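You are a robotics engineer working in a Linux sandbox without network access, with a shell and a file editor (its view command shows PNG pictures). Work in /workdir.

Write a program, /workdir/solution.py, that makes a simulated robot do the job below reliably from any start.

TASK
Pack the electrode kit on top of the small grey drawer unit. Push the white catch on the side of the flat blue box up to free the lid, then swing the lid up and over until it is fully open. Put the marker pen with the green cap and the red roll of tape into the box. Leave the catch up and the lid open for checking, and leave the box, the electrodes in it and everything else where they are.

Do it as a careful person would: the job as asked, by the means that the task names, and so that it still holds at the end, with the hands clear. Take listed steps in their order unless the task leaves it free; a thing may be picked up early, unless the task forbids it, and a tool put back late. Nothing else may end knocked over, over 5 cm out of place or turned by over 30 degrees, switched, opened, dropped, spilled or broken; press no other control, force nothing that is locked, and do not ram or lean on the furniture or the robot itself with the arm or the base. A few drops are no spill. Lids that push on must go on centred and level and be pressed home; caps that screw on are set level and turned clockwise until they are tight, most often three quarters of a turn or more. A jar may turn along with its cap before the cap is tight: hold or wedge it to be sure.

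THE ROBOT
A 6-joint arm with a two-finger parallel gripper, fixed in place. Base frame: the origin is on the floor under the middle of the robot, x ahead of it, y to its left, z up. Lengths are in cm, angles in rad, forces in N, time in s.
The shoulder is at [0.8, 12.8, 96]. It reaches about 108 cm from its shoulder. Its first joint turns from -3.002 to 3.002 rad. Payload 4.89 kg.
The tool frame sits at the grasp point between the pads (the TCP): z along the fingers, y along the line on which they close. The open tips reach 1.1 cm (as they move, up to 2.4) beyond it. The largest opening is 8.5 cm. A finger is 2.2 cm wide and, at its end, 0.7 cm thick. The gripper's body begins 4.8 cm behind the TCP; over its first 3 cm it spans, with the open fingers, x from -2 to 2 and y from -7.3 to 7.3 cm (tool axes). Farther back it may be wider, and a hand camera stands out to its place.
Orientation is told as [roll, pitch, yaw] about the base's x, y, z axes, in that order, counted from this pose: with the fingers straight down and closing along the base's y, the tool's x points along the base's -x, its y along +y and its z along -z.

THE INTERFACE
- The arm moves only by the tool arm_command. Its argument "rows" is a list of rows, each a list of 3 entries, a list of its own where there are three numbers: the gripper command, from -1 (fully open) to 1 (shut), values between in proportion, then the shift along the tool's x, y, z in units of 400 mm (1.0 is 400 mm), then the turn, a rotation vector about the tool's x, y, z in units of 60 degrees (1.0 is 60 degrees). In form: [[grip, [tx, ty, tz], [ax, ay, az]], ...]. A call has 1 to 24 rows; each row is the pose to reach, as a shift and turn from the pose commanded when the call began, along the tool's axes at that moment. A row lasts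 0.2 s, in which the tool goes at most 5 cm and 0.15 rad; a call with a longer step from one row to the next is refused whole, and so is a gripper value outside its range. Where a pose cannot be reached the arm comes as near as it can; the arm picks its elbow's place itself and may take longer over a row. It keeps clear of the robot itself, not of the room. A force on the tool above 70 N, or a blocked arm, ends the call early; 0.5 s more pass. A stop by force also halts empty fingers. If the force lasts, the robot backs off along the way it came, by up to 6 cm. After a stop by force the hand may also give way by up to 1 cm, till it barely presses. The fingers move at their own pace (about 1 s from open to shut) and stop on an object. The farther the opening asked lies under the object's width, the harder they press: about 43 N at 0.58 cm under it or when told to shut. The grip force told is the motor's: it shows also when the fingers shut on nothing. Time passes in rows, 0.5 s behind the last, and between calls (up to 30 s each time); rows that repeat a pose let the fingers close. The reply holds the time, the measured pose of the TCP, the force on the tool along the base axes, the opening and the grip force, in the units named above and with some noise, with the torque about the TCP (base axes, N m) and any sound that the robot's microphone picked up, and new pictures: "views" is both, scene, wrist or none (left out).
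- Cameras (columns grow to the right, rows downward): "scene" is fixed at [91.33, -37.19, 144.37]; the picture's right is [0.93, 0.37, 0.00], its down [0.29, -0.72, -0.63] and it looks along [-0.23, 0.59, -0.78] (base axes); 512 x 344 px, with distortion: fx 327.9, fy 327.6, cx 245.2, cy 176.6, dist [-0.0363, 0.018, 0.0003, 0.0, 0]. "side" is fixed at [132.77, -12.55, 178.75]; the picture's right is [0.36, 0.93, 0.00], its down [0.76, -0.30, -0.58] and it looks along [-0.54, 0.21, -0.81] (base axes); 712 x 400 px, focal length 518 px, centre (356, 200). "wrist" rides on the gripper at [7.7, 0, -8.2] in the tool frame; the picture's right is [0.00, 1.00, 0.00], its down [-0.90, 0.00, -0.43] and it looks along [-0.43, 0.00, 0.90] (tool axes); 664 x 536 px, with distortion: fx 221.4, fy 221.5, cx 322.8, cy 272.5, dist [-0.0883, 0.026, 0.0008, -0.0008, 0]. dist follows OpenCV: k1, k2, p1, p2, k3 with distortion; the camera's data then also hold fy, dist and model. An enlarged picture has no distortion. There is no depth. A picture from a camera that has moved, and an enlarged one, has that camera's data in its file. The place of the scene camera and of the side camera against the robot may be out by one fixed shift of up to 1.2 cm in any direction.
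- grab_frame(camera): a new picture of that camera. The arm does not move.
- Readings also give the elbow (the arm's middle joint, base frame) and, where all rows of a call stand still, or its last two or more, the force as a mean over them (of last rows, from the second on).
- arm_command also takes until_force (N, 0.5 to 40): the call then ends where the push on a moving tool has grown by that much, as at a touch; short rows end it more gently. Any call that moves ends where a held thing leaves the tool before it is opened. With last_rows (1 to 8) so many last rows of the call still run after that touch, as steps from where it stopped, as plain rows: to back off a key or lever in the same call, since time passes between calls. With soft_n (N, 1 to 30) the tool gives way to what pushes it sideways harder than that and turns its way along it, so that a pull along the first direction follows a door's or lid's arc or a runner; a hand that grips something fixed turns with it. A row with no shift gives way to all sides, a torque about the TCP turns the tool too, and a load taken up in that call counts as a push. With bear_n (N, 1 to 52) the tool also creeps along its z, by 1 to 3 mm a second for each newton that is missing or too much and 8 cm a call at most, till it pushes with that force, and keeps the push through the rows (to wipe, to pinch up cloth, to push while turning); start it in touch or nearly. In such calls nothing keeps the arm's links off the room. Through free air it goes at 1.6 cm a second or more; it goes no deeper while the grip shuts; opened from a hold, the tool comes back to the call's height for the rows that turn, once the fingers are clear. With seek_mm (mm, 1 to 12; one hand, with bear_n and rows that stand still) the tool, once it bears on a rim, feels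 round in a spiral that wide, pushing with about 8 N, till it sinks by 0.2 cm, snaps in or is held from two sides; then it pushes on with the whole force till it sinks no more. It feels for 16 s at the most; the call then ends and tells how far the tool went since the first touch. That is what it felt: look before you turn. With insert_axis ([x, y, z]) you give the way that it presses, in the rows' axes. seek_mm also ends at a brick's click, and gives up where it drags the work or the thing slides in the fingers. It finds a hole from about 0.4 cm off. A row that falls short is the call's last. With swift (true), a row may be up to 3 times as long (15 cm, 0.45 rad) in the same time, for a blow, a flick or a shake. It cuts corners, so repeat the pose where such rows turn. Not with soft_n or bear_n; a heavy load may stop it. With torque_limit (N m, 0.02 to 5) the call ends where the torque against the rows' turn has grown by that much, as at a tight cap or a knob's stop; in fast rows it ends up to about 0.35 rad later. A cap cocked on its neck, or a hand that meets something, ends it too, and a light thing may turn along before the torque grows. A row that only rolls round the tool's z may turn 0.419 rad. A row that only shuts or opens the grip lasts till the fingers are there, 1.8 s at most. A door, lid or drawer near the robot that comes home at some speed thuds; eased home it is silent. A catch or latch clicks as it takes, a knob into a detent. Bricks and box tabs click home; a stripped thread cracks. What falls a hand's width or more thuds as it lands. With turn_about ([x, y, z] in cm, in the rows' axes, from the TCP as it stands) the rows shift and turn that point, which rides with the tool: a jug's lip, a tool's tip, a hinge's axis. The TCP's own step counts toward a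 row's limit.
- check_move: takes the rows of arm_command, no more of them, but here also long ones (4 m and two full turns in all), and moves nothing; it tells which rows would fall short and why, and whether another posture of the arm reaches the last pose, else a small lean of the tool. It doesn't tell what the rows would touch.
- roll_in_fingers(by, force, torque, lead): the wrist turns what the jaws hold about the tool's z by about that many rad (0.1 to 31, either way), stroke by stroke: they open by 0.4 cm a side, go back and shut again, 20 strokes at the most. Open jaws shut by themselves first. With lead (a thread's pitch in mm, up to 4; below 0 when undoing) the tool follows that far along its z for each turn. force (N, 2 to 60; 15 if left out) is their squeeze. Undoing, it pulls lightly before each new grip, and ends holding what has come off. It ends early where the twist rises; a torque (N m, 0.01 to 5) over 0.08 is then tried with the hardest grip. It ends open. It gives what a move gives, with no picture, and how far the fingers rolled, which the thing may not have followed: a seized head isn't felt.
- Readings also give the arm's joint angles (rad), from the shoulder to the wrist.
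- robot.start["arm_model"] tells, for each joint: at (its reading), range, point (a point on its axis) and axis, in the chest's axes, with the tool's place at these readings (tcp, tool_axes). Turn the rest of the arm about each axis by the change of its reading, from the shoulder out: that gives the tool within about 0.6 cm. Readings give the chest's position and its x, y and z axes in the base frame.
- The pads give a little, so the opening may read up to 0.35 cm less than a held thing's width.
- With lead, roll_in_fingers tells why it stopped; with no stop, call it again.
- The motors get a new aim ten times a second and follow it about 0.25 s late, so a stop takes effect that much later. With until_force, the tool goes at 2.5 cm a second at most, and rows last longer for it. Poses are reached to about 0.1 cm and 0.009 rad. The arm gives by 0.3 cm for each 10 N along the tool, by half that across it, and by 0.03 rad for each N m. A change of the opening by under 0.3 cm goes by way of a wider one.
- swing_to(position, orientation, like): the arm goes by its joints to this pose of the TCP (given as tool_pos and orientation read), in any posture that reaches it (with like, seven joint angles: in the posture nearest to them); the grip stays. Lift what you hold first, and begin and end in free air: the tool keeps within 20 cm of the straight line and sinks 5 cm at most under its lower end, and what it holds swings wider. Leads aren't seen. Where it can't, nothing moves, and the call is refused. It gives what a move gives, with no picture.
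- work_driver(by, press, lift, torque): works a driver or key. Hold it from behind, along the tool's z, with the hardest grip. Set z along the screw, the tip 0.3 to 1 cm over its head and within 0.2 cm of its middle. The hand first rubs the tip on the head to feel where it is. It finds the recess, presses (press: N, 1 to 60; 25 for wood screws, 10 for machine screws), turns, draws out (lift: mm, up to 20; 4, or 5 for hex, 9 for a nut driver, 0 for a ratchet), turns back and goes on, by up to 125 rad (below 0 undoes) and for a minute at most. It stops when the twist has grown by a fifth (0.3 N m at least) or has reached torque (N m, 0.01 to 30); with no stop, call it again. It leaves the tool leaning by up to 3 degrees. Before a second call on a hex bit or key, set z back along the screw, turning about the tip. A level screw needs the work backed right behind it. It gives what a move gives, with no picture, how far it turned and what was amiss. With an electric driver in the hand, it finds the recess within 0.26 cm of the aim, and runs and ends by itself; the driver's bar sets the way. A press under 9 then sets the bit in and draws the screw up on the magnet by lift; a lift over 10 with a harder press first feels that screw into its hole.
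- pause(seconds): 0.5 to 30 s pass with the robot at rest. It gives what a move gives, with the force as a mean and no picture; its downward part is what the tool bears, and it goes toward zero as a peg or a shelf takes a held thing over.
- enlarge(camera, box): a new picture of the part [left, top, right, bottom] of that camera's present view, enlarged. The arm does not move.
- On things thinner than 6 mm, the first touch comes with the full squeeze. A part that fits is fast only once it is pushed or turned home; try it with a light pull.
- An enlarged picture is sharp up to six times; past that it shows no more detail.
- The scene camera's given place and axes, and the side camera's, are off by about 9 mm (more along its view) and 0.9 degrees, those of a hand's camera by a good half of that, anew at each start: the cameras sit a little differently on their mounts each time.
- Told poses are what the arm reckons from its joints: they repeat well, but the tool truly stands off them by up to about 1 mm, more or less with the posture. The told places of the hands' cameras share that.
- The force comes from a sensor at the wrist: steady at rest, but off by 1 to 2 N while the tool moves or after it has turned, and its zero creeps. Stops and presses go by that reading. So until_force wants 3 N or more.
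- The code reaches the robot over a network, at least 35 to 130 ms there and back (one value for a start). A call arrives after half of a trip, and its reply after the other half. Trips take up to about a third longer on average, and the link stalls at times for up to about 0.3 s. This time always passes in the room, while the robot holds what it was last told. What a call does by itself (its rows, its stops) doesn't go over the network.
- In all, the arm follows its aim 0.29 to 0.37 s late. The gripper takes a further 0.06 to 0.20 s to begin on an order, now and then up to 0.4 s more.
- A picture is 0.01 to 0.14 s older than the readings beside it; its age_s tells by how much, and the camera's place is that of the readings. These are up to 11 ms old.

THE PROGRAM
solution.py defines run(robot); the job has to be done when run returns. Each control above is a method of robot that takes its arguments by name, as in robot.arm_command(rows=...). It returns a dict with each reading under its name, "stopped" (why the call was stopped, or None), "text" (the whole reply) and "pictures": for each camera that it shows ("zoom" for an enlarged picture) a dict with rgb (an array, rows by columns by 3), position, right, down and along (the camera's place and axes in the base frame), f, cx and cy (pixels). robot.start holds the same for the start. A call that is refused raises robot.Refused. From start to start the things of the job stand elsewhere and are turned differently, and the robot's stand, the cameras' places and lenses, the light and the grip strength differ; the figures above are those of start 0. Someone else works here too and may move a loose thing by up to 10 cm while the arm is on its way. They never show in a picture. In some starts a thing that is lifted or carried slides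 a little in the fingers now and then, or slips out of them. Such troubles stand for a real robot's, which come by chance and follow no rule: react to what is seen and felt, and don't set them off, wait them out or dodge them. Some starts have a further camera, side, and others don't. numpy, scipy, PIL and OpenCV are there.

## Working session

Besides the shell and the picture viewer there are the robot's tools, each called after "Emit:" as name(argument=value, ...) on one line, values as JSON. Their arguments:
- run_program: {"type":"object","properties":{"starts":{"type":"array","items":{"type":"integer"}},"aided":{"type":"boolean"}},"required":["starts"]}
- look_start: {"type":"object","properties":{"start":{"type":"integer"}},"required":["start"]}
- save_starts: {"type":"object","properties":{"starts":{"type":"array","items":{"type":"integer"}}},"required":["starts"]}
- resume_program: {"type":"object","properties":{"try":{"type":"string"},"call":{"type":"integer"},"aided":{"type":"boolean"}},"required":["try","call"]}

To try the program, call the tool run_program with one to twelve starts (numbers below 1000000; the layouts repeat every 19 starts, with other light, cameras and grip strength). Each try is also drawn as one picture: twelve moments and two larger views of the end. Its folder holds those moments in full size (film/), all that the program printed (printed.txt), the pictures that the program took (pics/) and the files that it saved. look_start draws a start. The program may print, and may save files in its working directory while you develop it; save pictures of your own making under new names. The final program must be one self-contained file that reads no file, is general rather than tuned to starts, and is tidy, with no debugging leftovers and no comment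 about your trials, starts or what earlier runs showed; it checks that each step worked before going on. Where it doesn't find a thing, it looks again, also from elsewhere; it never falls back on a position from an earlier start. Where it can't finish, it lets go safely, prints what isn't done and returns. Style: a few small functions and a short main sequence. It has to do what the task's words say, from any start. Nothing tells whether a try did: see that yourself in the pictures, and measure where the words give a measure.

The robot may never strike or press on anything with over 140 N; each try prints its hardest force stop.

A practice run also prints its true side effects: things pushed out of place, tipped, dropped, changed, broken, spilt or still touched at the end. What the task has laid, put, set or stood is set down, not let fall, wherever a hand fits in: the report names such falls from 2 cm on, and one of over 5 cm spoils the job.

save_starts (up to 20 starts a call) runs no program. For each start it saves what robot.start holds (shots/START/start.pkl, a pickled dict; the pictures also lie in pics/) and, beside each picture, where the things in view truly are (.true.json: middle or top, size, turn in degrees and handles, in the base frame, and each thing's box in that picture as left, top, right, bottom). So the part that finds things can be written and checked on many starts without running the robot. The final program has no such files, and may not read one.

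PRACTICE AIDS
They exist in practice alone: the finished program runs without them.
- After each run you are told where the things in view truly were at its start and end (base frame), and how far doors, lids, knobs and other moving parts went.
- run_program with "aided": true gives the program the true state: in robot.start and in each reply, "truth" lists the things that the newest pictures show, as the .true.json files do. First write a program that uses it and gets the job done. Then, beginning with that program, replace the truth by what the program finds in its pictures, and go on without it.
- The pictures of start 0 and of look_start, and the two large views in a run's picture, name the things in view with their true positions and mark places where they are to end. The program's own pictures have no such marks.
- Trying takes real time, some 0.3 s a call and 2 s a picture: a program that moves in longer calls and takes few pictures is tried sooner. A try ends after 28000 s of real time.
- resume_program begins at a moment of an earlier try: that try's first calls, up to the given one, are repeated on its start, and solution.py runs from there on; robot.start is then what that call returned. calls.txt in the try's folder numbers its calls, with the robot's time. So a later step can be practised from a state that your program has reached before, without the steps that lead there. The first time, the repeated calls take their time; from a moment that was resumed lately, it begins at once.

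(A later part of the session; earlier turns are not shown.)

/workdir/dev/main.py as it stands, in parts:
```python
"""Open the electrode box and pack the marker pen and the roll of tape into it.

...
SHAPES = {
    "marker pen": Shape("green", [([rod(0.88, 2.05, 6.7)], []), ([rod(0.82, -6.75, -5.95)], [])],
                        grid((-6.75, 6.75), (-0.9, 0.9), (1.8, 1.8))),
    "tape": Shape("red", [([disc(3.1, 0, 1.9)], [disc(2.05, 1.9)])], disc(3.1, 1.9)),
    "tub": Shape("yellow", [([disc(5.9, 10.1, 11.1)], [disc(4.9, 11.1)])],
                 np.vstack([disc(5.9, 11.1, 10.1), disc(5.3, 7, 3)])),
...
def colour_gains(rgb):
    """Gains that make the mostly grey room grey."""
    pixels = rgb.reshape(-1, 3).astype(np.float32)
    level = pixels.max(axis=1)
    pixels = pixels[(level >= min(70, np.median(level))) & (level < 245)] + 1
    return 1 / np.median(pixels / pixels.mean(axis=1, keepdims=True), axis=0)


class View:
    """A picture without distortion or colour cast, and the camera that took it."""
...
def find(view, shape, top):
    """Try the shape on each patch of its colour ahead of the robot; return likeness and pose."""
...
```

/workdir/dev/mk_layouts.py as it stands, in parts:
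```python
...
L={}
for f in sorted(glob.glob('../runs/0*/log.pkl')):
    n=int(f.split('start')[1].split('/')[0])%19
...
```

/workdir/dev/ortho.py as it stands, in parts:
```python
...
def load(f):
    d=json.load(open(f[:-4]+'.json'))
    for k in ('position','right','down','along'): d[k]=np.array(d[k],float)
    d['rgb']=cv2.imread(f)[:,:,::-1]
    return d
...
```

View /workdir/v/final_ends.png

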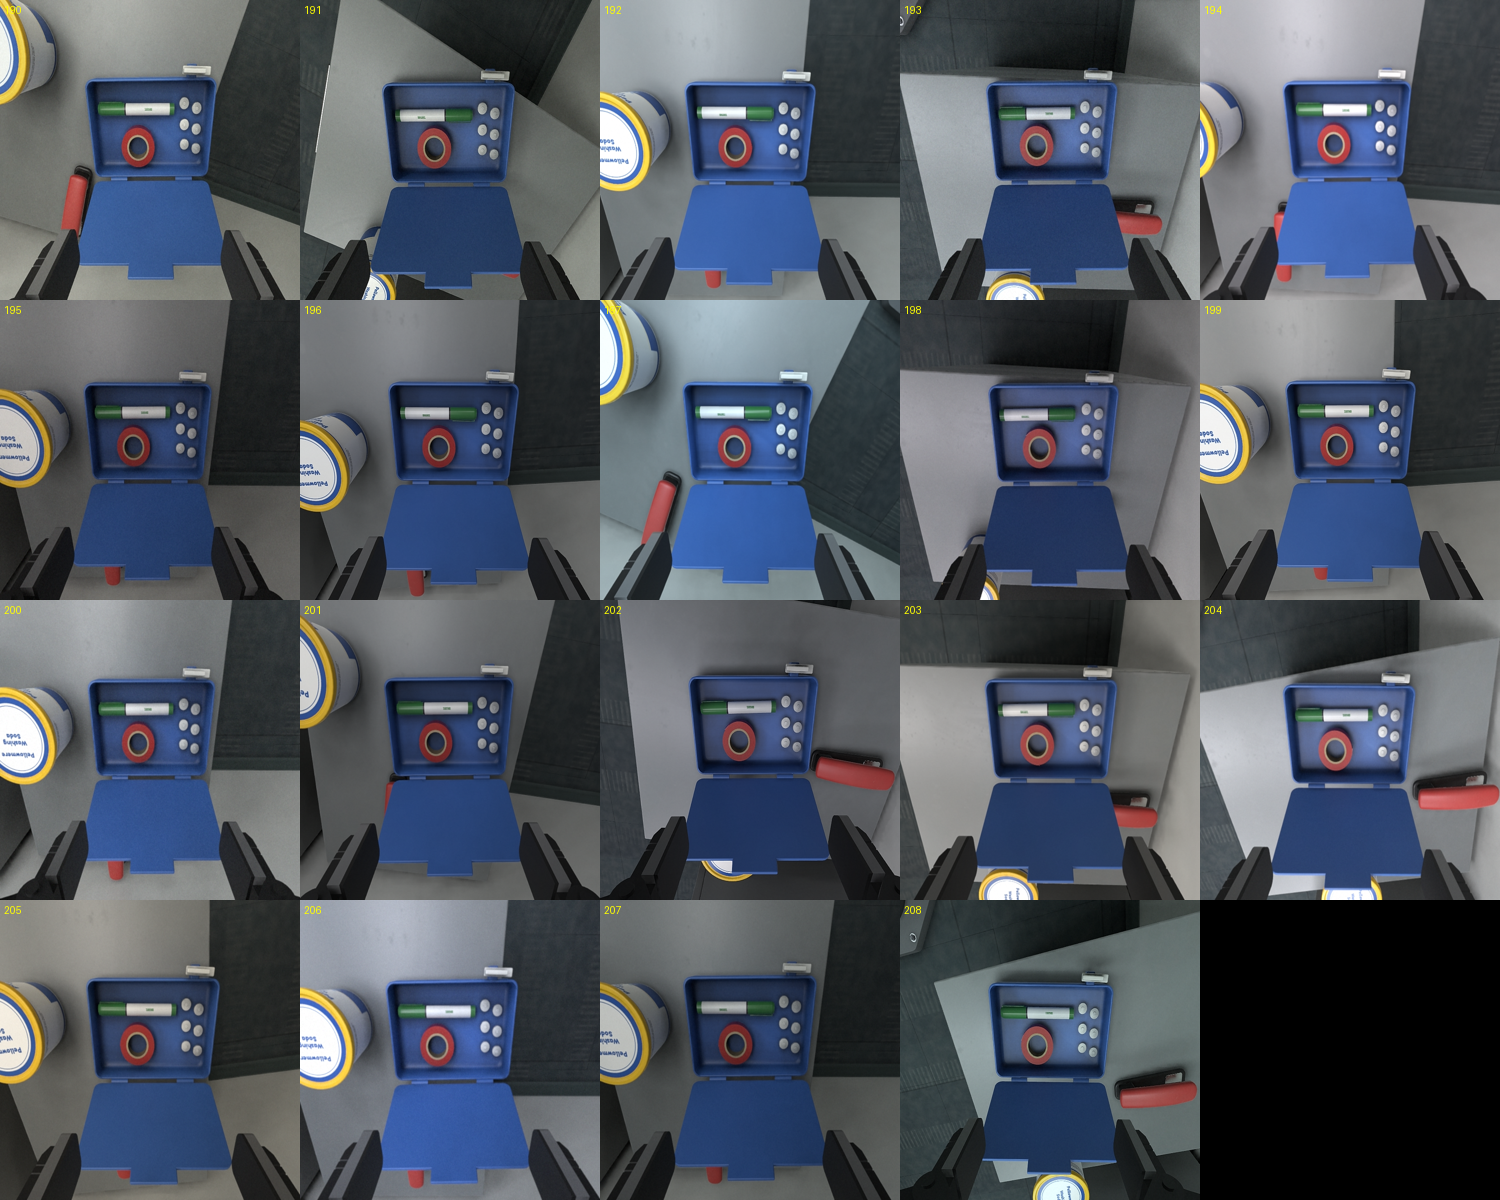

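View /workdir/v/extra_a.png

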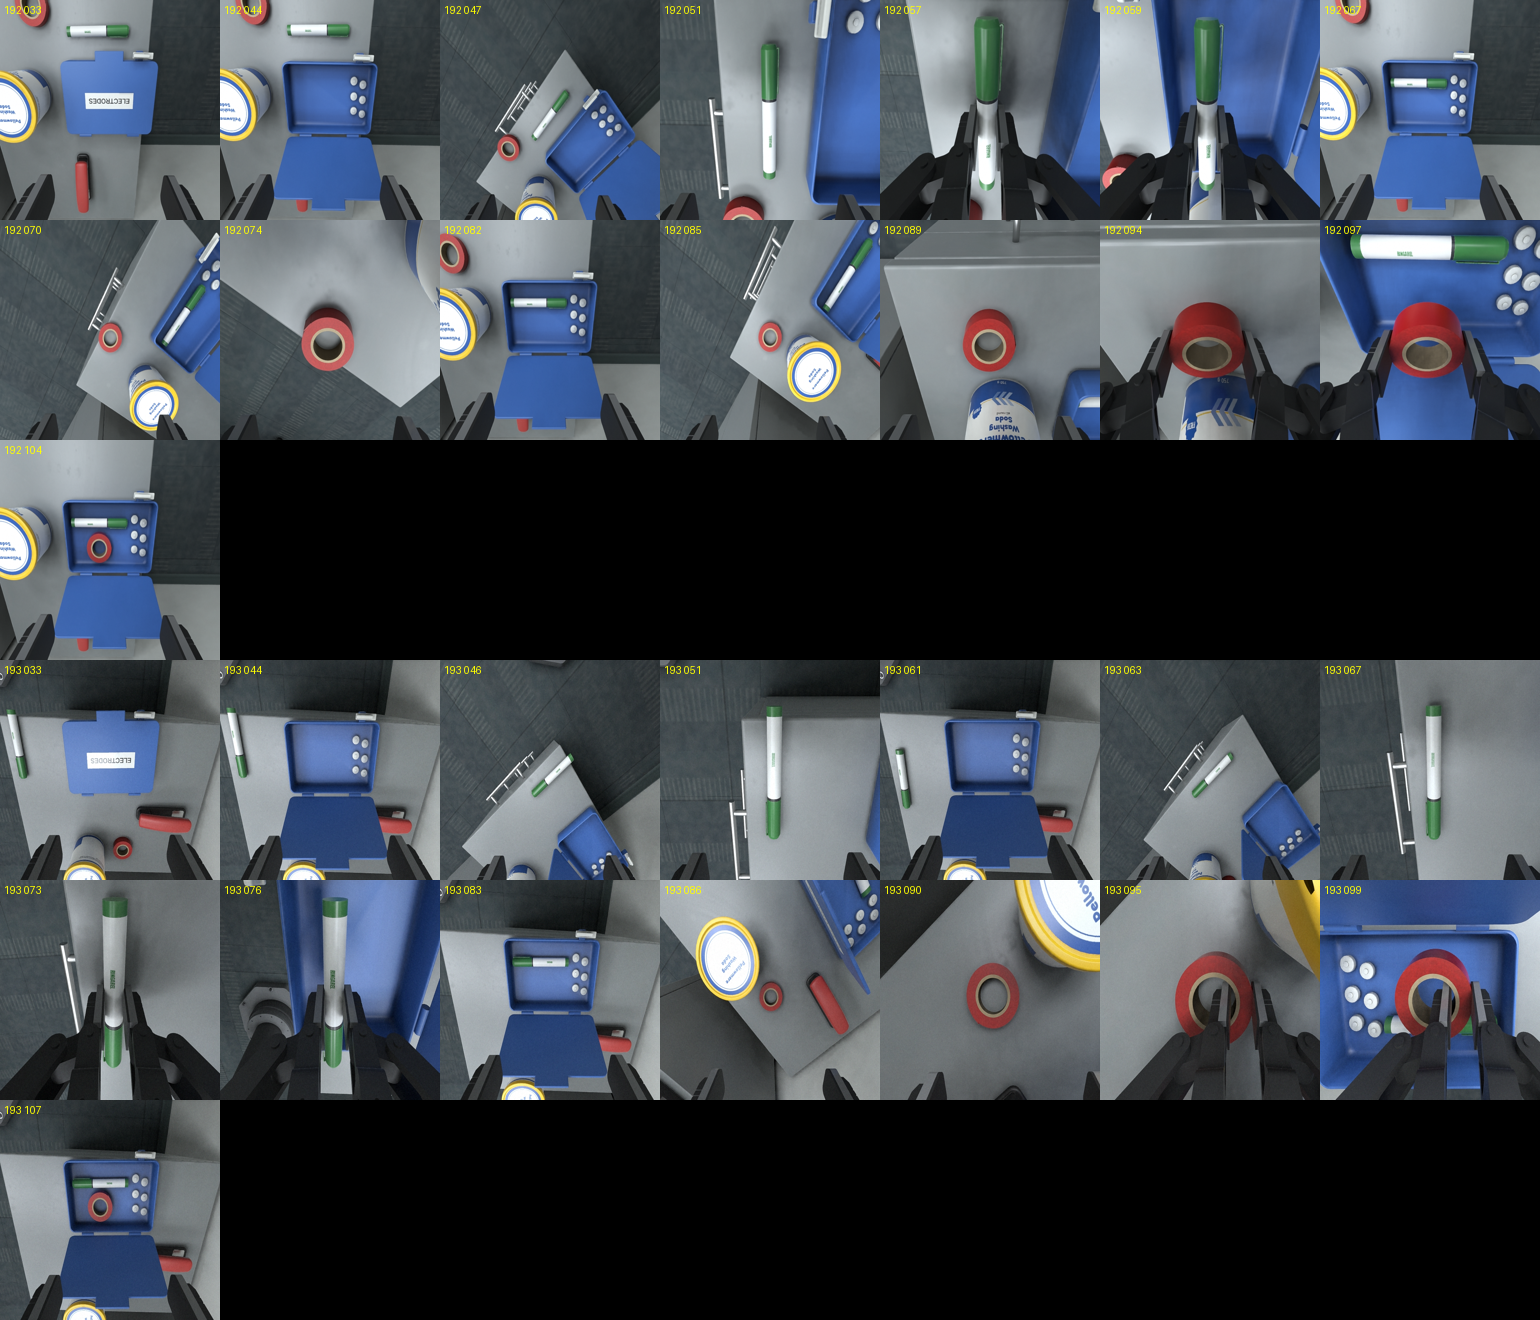

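View /workdir/v/extra_b.png

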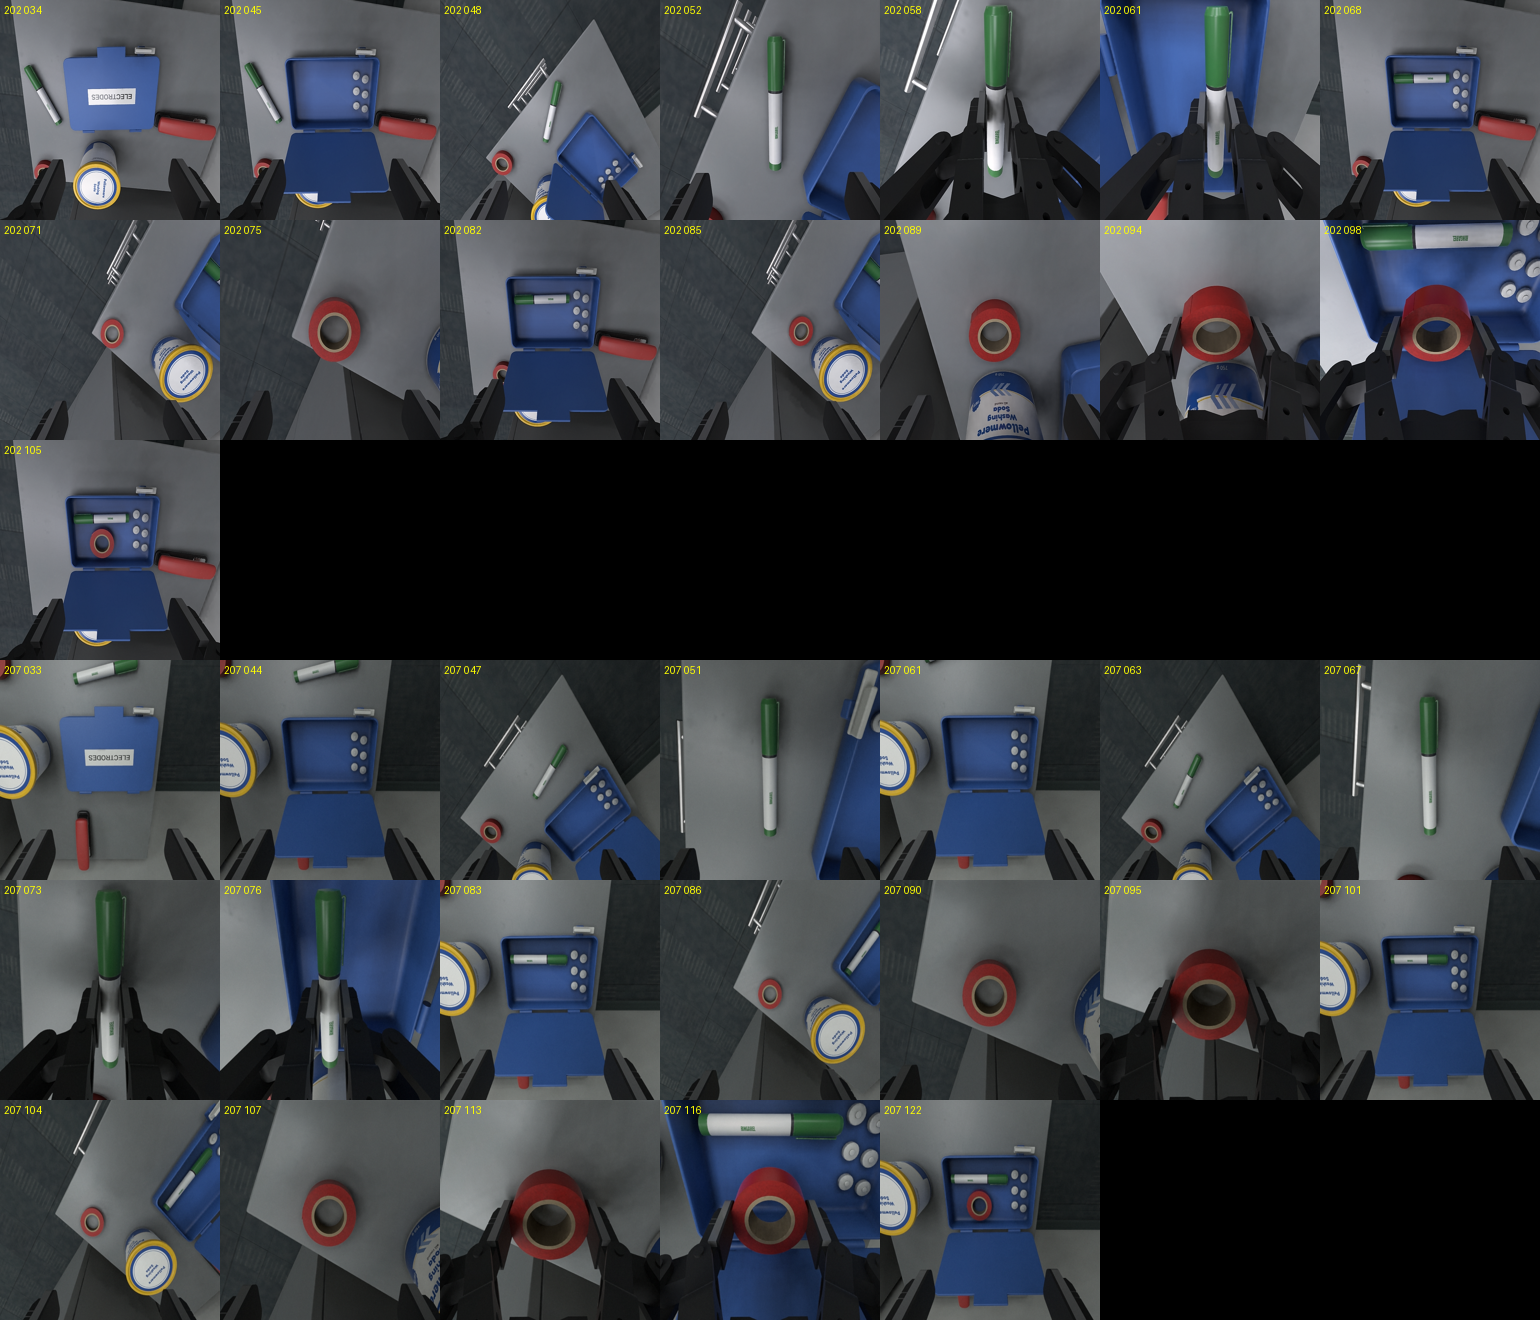

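```bash
cd /workdir; for s in 023_start192 024_start202 023_start193 024_start207 024_start204; do echo "== $s"; awk '$1>=36{printf "%s:%s:%s  ", $1,$2,substr($4,1,3)}' runs/$s/calls.txt; echo; done; cd dev; python3 - <<'E'
import json,glob,numpy as np
from PIL import Image
from main import *
def view(d,n):
    j=json.load(open(f'{d}/pics/{n:03d}_zoom.json')); j={k:(np.array(v) if isinstance(v,list) else v) for k,v in j.items()}
    j['rgb']=np.array(Image.open(f'{d}/pics/{n:03d}_zoom.png').convert('RGB'))
    return View(j,colour_gains(np.array(Image.open(f'{d}/pics/000_wrist.png').convert('RGB'))))
for d,name,ns in (('023_start192','tape',(70,85)),('024_start202','tape',(71,85)),('023_start193','marker pen',(46,63)),('024_start207','marker pen',(47,63)),('024_start207','tape',(86,90,95,104,107,113))):
    try: print(d,name,[(n,round(float(s),2),np.round(p[:2],1).tolist()) for n in ns for s,p in [find(view('../runs/'+d,n),SHAPES[name],60)]])
    except Exception as e: print(d,repr(e))
E
```

```text
== 023_start192
36:93.3:enl  37:97.4:arm  38:102.4:arm  39:102.5:enl  40:104.7:arm  41:106.0:arm  42:109.4:arm  43:110.7:arm  44:110.8:enl  45:114.2:arm  46:114.3:enl  47:117.0:arm  48:119.9:arm  49:121.2:arm  50:123.6:arm  51:127.7:arm  52:127.8:enl  53:132.5:arm  54:132.6:enl  55:139.5:arm  56:144.9:arm  57:145.0:enl  58:146.4:arm  59:147.8:arm  60:150.8:arm  61:153.1:arm  62:158.7:arm  63:159.6:arm  64:159.7:enl  65:165.5:arm  66:165.5:enl  67:173.9:arm  68:179.4:arm  69:179.5:enl  70:181.1:arm  71:182.4:arm  72:185.9:arm  73:187.9:arm  74:188.0:enl  75:194.4:arm  76:194.4:enl  77:197.0:arm  78:199.9:arm  79:201.5:arm  80:203.8:arm  81:205.5:arm  82:205.6:enl  
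== 024_start202
36:95.8:enl  37:98.9:arm  38:104.0:arm  39:104.0:enl  40:106.8:arm  41:108.1:arm  42:111.5:arm  43:113.4:arm  44:113.4:enl  45:118.1:arm  46:118.2:enl  47:121.0:arm  48:124.0:arm  49:125.0:arm  50:127.4:arm  51:131.5:arm  52:131.6:enl  53:137.7:arm  54:137.8:enl  55:143.5:arm  56:149.6:arm  57:149.7:enl  58:151.3:arm  59:152.6:arm  60:156.1:arm  61:158.4:arm  62:161.3:arm  63:161.3:enl  64:167.0:arm  65:167.1:enl  66:175.0:arm  67:180.4:arm  68:180.5:enl  69:182.2:arm  70:183.5:arm  71:186.8:arm  72:188.9:arm  73:188.9:enl  74:196.6:arm  75:197.7:arm  76:197.8:enl  77:200.6:arm  78:203.5:arm  79:204.6:arm  80:206.9:arm  81:209.0:arm  82:209.1:enl  
== 023_start193
36:94.6:enl  37:98.3:arm  38:103.5:arm  39:103.6:enl  40:105.9:arm  41:107.3:arm  42:110.8:arm  43:112.4:arm  44:114.0:arm  45:116.4:arm  46:119.0:arm  47:119.1:enl  48:123.7:arm  49:123.8:enl  50:127.8:arm  51:132.9:arm  52:133.0:enl  53:135.5:arm  54:136.9:arm  55:140.4:arm  56:141.8:arm  57:141.8:enl  58:146.9:arm  59:147.1:enl  60:149.9:arm  61:152.7:arm  62:154.2:arm  63:156.6:arm  64:161.8:arm  65:161.9:enl  66:167.1:arm  67:167.2:enl  68:175.0:arm  69:180.4:arm  70:180.5:enl  71:182.6:arm  72:184.0:arm  73:187.6:arm  74:188.9:arm  75:189.0:enl  76:198.8:arm  77:202.4:arm  78:202.4:enl  79:205.2:arm  80:207.3:arm  81:208.7:arm  82:211.1:arm  83:216.7:arm  84:218.9:arm  85:219.0:enl  
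== 024_start207
36:96.4:enl  37:100.1:arm  38:105.2:arm  39:105.3:enl  40:107.9:arm  41:109.2:arm  42:112.7:arm  43:114.3:arm  44:115.8:arm  45:118.2:arm  46:121.9:arm  47:122.0:enl  48:126.7:arm  49:126.8:enl  50:131.0:arm  51:136.1:arm  52:136.2:enl  53:138.6:arm  54:140.0:arm  55:143.3:arm  56:144.6:arm  57:144.8:enl  58:148.7:arm  59:148.8:enl  60:151.4:arm  61:154.0:arm  62:155.2:arm  63:157.5:arm  64:161.7:arm  65:161.8:enl  66:167.4:arm  67:167.5:enl  68:173.0:arm  69:178.3:arm  70:178.4:enl  71:179.8:arm  72:181.2:arm  73:184.5:arm  74:186.4:arm  75:186.6:enl  76:190.7:arm  77:191.6:arm  78:193.6:arm  79:197.7:arm  80:197.8:enl  81:202.8:arm  82:202.9:enl  83:206.9:arm  84:212.2:arm  85:212.4:enl  86:214.2:arm  87:215.6:arm  88:218.9:arm  89:221.1:arm  90:221.2:enl  91:228.0:arm  92:228.1:enl  93:230.9:arm  94:233.1:arm  95:234.3:arm  96:236.6:arm  97:238.2:arm  98:238.3:enl  
== 024_start204
36:94.9:gra  37:95.4:gra  38:96.0:gra  39:99.7:arm  40:99.8:enl  41:104.0:arm  42:109.1:arm  43:109.2:enl  44:111.9:arm  45:113.3:arm  46:116.9:arm  47:118.4:arm  48:118.5:enl  49:125.6:arm  50:127.4:arm  51:127.5:enl  52:130.4:arm  53:133.3:arm  54:134.4:arm  55:136.8:arm  56:141.0:arm  57:141.1:enl  58:146.3:arm  59:146.4:enl  60:151.1:arm  61:156.4:arm  62:156.5:enl  63:158.0:arm  64:159.4:arm  65:162.8:arm  66:165.0:arm  67:165.1:enl  68:173.5:arm  69:175.1:arm  70:175.2:enl  71:177.7:arm  72:180.8:arm  73:181.9:arm  74:184.3:arm  75:185.9:arm  76:186.0:enl  
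023_start192 tape [(70, 0.92, [72.2, -15.1]), (85, 0.92, [79.4, -15.7])]
024_start202 tape [(71, 0.89, [85.8, -11.3]), (85, 0.9, [86.4, -3.4])]
023_start193 marker pen [(46, 0.8, [59.0, 7.5]), (63, 0.8, [64.3, 1.6])]
024_start207 marker pen [(47, 0.7, [72.9, 2.4]), (63, 0.66, [75.2, -3.8])]
024_start207 tape [(86, 0.93, [88.0, -15.0]), (90, 0.94, [88.1, -14.9]), (95, 0.84, [88.5, -15.0]), (104, 0.93, [87.9, -14.6]), (107, 0.94, [88.0, -14.5]), (113, 0.82, [88.4, -14.6])]
```

```bash
cd /workdir; cp solution.py dev/final.py; cat > solution.py <<'E'
def run(robot):
    print(robot.start["stopped"], "|", [l for l in robot.start["text"].split("\n") if not l.startswith(("joint", "chest", "elbow"))])
E
```

```text
(no output)
```

Emit:
resume_program(try="024_start207", call=76)

```text
start 207: the program ran to its end; ended at 191 s after 0 calls; force stops 0; side effects: insulating tape was let fall 4 cm into its place; picture: runs/025_start207/film.png
truly, at the start (base frame, cm): electrode box catch middle [72.3, 12.2, 65.6], turned to -0.0 degrees (shut 0.0, open 90.0); electrode box lid middle [82.2, 12.9, 64.6], turned to -0.0 degrees (shut 0.0, open 105.0); marker pen middle [73.4, 2.7, 60.9], turned 146.0 degrees; electrode box middle [81.7, 12.4, 62.5], turned 135.0 degrees; insulating tape middle [88.4, -15.0, 60.9], turned -7.0 degrees
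truly, at the end (base frame, cm): electrode box catch middle [72.7, 12.5, 65.6], turned to 88.3 degrees (shut 0.0, open 90.0); electrode box lid middle [89.4, 20.1, 71.4], turned to 105.0 degrees (shut 0.0, open 105.0); marker pen middle [83.0, 9.9, 61.3], turned 135.0 degrees; electrode box middle [82.3, 12.8, 62.5], turned 136.0 degrees; insulating tape middle [88.3, -14.5, 60.9], turned -13.0 degrees; lid middle [96.4, -1.2, 70.6], turned -45.0 degrees; washing soda tub middle [96.4, -1.2, 65.4], turned -45.0 degrees; top drawer unit drawer middle [85.0, 4.4, 50.3], slid to 0.0 (shut 0.0, open 45.5); stapler middle [103.4, 22.8, 61.6], turned -135.0 degrees; middle drawer unit drawer middle [84.8, 4.2, 34.8], slid to 0.0 (shut 0.0, open 45.5); stapler arm middle [103.4, 22.7, 64.1], turned to -0.0 degrees (shut 0.0, open 9.0); letter tray middle [125.2, -14.9, 83.3], turned -45.0 degrees; left supply cupboard door middle [114.5, -34.1, 44.1], turned to 0.0 degrees (shut 0.0, open 108.0)
truly, parts that move: electrode box catch turns from 0 (shut) to 90 (open) degrees: -0 at the start, -0 to 88.3 on the way, 88.3 at the end; electrode box lid turns from 0 (shut) to 105 (open) degrees: -0 at the start, -0 to 105 on the way, 105 at the end; stapler arm turns from 0 (shut) to 9 (open) degrees: -0 at the start, -0 to -0 on the way, -0 at the end; top drawer unit drawer slides from 0 (shut) to 455 (open) mm: 0 at the start, 0 to 0 on the way, 0 at the end; middle drawer unit drawer slides from 0 (shut) to 455 (open) mm: 0 at the start, 0 to 0 on the way, 0 at the end; left supply cupboard door turns from 0 (shut) to 108 (open) degrees: 0 at the start, 0 to 0 on the way, 0 at the end
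stopped in row 8: the held thing left the tool; the commanded pose is now the measured one | ['time_s: 190.7', 'tool_pos: [87.01, -9.56, 67.98]', 'orientation: [0.002, 0.0, -0.115]', 'wrist_force: [-1.3, -0.5, -1.2]', 'wrist_torque: [0.09, -0.18, -0.01]', 'grip_width: 0.0', 'grasp_force: 17.4', 'stopped in row 8: the held thing left the tool; the commanded pose is now the measured one']
```

Emit:
resume_program(try="024_start202", call=60)

```text
start 202: the program ran to its end; ended at 156 s after 0 calls; force stops 0; side effects: insulating tape is still touched; picture: runs/026_start202/film.png
truly, at the start (base frame, cm): electrode box catch middle [81.8, 27.3, 65.6], turned to -0.0 degrees (shut 0.0, open 90.0); electrode box lid middle [83.6, 17.5, 64.6], turned to -0.0 degrees (shut 0.0, open 105.0); marker pen middle [73.4, 3.1, 60.9], turned 167.0 degrees; electrode box middle [83.0, 18.0, 62.5], turned 51.0 degrees; insulating tape middle [86.3, -11.9, 60.9], turned 7.0 degrees
truly, at the end (base frame, cm): electrode box catch middle [82.1, 27.1, 65.6], turned to 87.9 degrees (shut 0.0, open 90.0); electrode box lid middle [91.3, 11.2, 71.4], turned to 105.0 degrees (shut 0.0, open 105.0); marker pen middle [80.3, 16.5, 61.3], turned -127.0 degrees; electrode box middle [83.4, 17.5, 62.5], turned 52.0 degrees; insulating tape middle [86.9, -4.0, 60.9], turned 9.0 degrees; washing soda tub middle [94.3, 3.8, 65.4], turned -45.0 degrees; lid middle [94.3, 3.8, 70.6], turned -45.0 degrees; top drawer unit drawer middle [85.0, 11.5, 50.3], slid to 0.0 (shut 0.0, open 45.5); snap electrode middle [90.3, 20.2, 60.8], turned 52.0 degrees; snap electrode middle [87.7, 22.0, 60.8], turned 52.0 degrees; snap electrode middle [92.3, 21.6, 60.8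], turned 52.0 degrees; snap electrode middle [89.7, 23.3, 60.8], turned 52.0 degrees; snap electrode middle [85.1, 23.7, 60.8], turned 52.0 degrees; middle drawer unit drawer middle [84.8, 11.2, 34.8], slid to 0.0 (shut 0.0, open 45.5); left supply cupboard door middle [114.5, -27.0, 44.1], turned to 0.0 degrees (shut 0.0, open 108.0); snap electrode middle [87.1, 25.1, 60.8], turned 52.0 degrees
truly, parts that move: electrode box catch turns from 0 (shut) to 90 (open) degrees: -0 at the start, -0 to 88 on the way, 87.9 at the end; electrode box lid turns from 0 (shut) to 105 (open) degrees: -0 at the start, -0 to 105 on the way, 105 at the end; stapler arm turns from 0 (shut) to 9 (open) degrees: -0 at the start, -0 to -0 on the way, -0 at the end; top drawer unit drawer slides from 0 (shut) to 455 (open) mm: 0 at the start, 0 to 0 on the way, 0 at the end; middle drawer unit drawer slides from 0 (shut) to 455 (open) mm: 0 at the start, 0 to 0 on the way, 0 at the end; left supply cupboard door turns from 0 (shut) to 108 (open) degrees: 0 at the start, 0 to 0 on the way, 0 at the end
stopped in row 13: the force on the tool changed by as much as was asked; the commanded pose now lies on the row's line, as far along as the tool got | ['time_s: 156.1', 'tool_pos: [86.43, -11.87, 62.64]', 'orientation: [0.005, -0.002, -0.307]', 'wrist_force: [0.0, -0.2, 0.7]', 'wrist_torque: [0.01, -0.04, 0.01]', 'grip_width: 7.85', 'grasp_force: 0.2', "stopped in row 13: the force on the tool changed by as much as was asked; the commanded pose now lies on the row's line, as far along as the tool got"]
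```

Emit:
resume_program(try="023_start192", call=60)

```text
start 192: the program ran to its end; ended at 151 s after 0 calls; force stops 0; side effects: insulating tape is still touched; picture: runs/027_start192/film.png
truly, at the start (base frame, cm): electrode box catch middle [61.3, 6.5, 65.6], turned to -0.0 degrees (shut 0.0, open 90.0); electrode box lid middle [71.2, 7.1, 64.6], turned to -0.0 degrees (shut 0.0, open 105.0); marker pen middle [65.1, -2.7, 60.9], turned 136.0 degrees; electrode box middle [70.7, 6.6, 62.5], turned 135.0 degrees; insulating tape middle [72.0, -15.0, 60.9], turned -133.0 degrees; lid middle [85.4, -6.9, 70.6], turned -45.0 degrees
truly, at the end (base frame, cm): electrode box catch middle [61.4, 6.8, 65.6], turned to 88.8 degrees (shut 0.0, open 90.0); electrode box lid middle [78.2, 14.2, 71.4], turned to 105.0 degrees (shut 0.0, open 105.0); marker pen middle [71.7, 3.9, 61.3], turned 135.0 degrees; electrode box middle [71.1, 7.0, 62.5], turned 135.0 degrees; insulating tape middle [79.2, -15.6, 60.9], turned -132.0 degrees; washing soda tub middle [85.4, -6.9, 65.4], turned -45.0 degrees; lid middle [85.4, -6.9, 70.6], turned -45.0 degrees; top drawer unit drawer middle [81.5, 0.9, 50.3], slid to 0.0 (shut 0.0, open 45.5); snap electrode middle [65.0, 9.5, 60.8], turned 135.0 degrees; snap electrode middle [67.1, 11.8, 60.8], turned 135.0 degrees; snap electrode middle [63.9, 11.6, 60.8], turned 135.0 degrees; snap electrode middle [69.1, 14.2, 60.8], turned 135.0 degrees; snap electrode middle [65.9, 13.9, 60.8], turned 135.0 degrees; snap electrode middle [68.0, 16.3, 60.8], turned 135.0 degrees; middle drawer unit drawer middle [81.2, 0.6, 34.8], slid to 0.0 (shut 0.0, open 45.5); stapler middle [92.5, 17.1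, 61.6], turned -135.0 degrees
truly, parts that move: electrode box catch turns from 0 (shut) to 90 (open) degrees: -0 at the start, -0 to 88.8 on the way, 88.8 at the end; electrode box lid turns from 0 (shut) to 105 (open) degrees: -0 at the start, -0 to 105 on the way, 105 at the end; stapler arm turns from 0 (shut) to 9 (open) degrees: -0 at the start, -0 to -0 on the way, -0 at the end; top drawer unit drawer slides from 0 (shut) to 455 (open) mm: 0 at the start, 0 to 0 on the way, 0 at the end; middle drawer unit drawer slides from 0 (shut) to 455 (open) mm: 0 at the start, 0 to 0 on the way, 0 at the end
stopped in row 12: the force on the tool changed by as much as was asked; the commanded pose now lies on the row's line, as far along as the tool got | ['time_s: 150.8', 'tool_pos: [72.07, -14.56, 63.41]', 'orientation: [0.005, -0.25, -1.726]', 'wrist_force: [-0.8, -1.2, 2.5]', 'wrist_torque: [0.14, -0.14, -0.02]', 'grip_width: 7.88', 'grasp_force: 0.2', "stopped in row 12: the force on the tool changed by as much as was asked; the commanded pose now lies on the row's line, as far along as the tool got"]
```

```bash
cd /workdir; cp dev/final.py solution.py; md5sum solution.py runs/024_start208/solution.py
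```

```text
18684b1682078026fa14f3ee6c81dbbe  solution.py
18684b1682078026fa14f3ee6c81dbbe  runs/024_start208/solution.py
```

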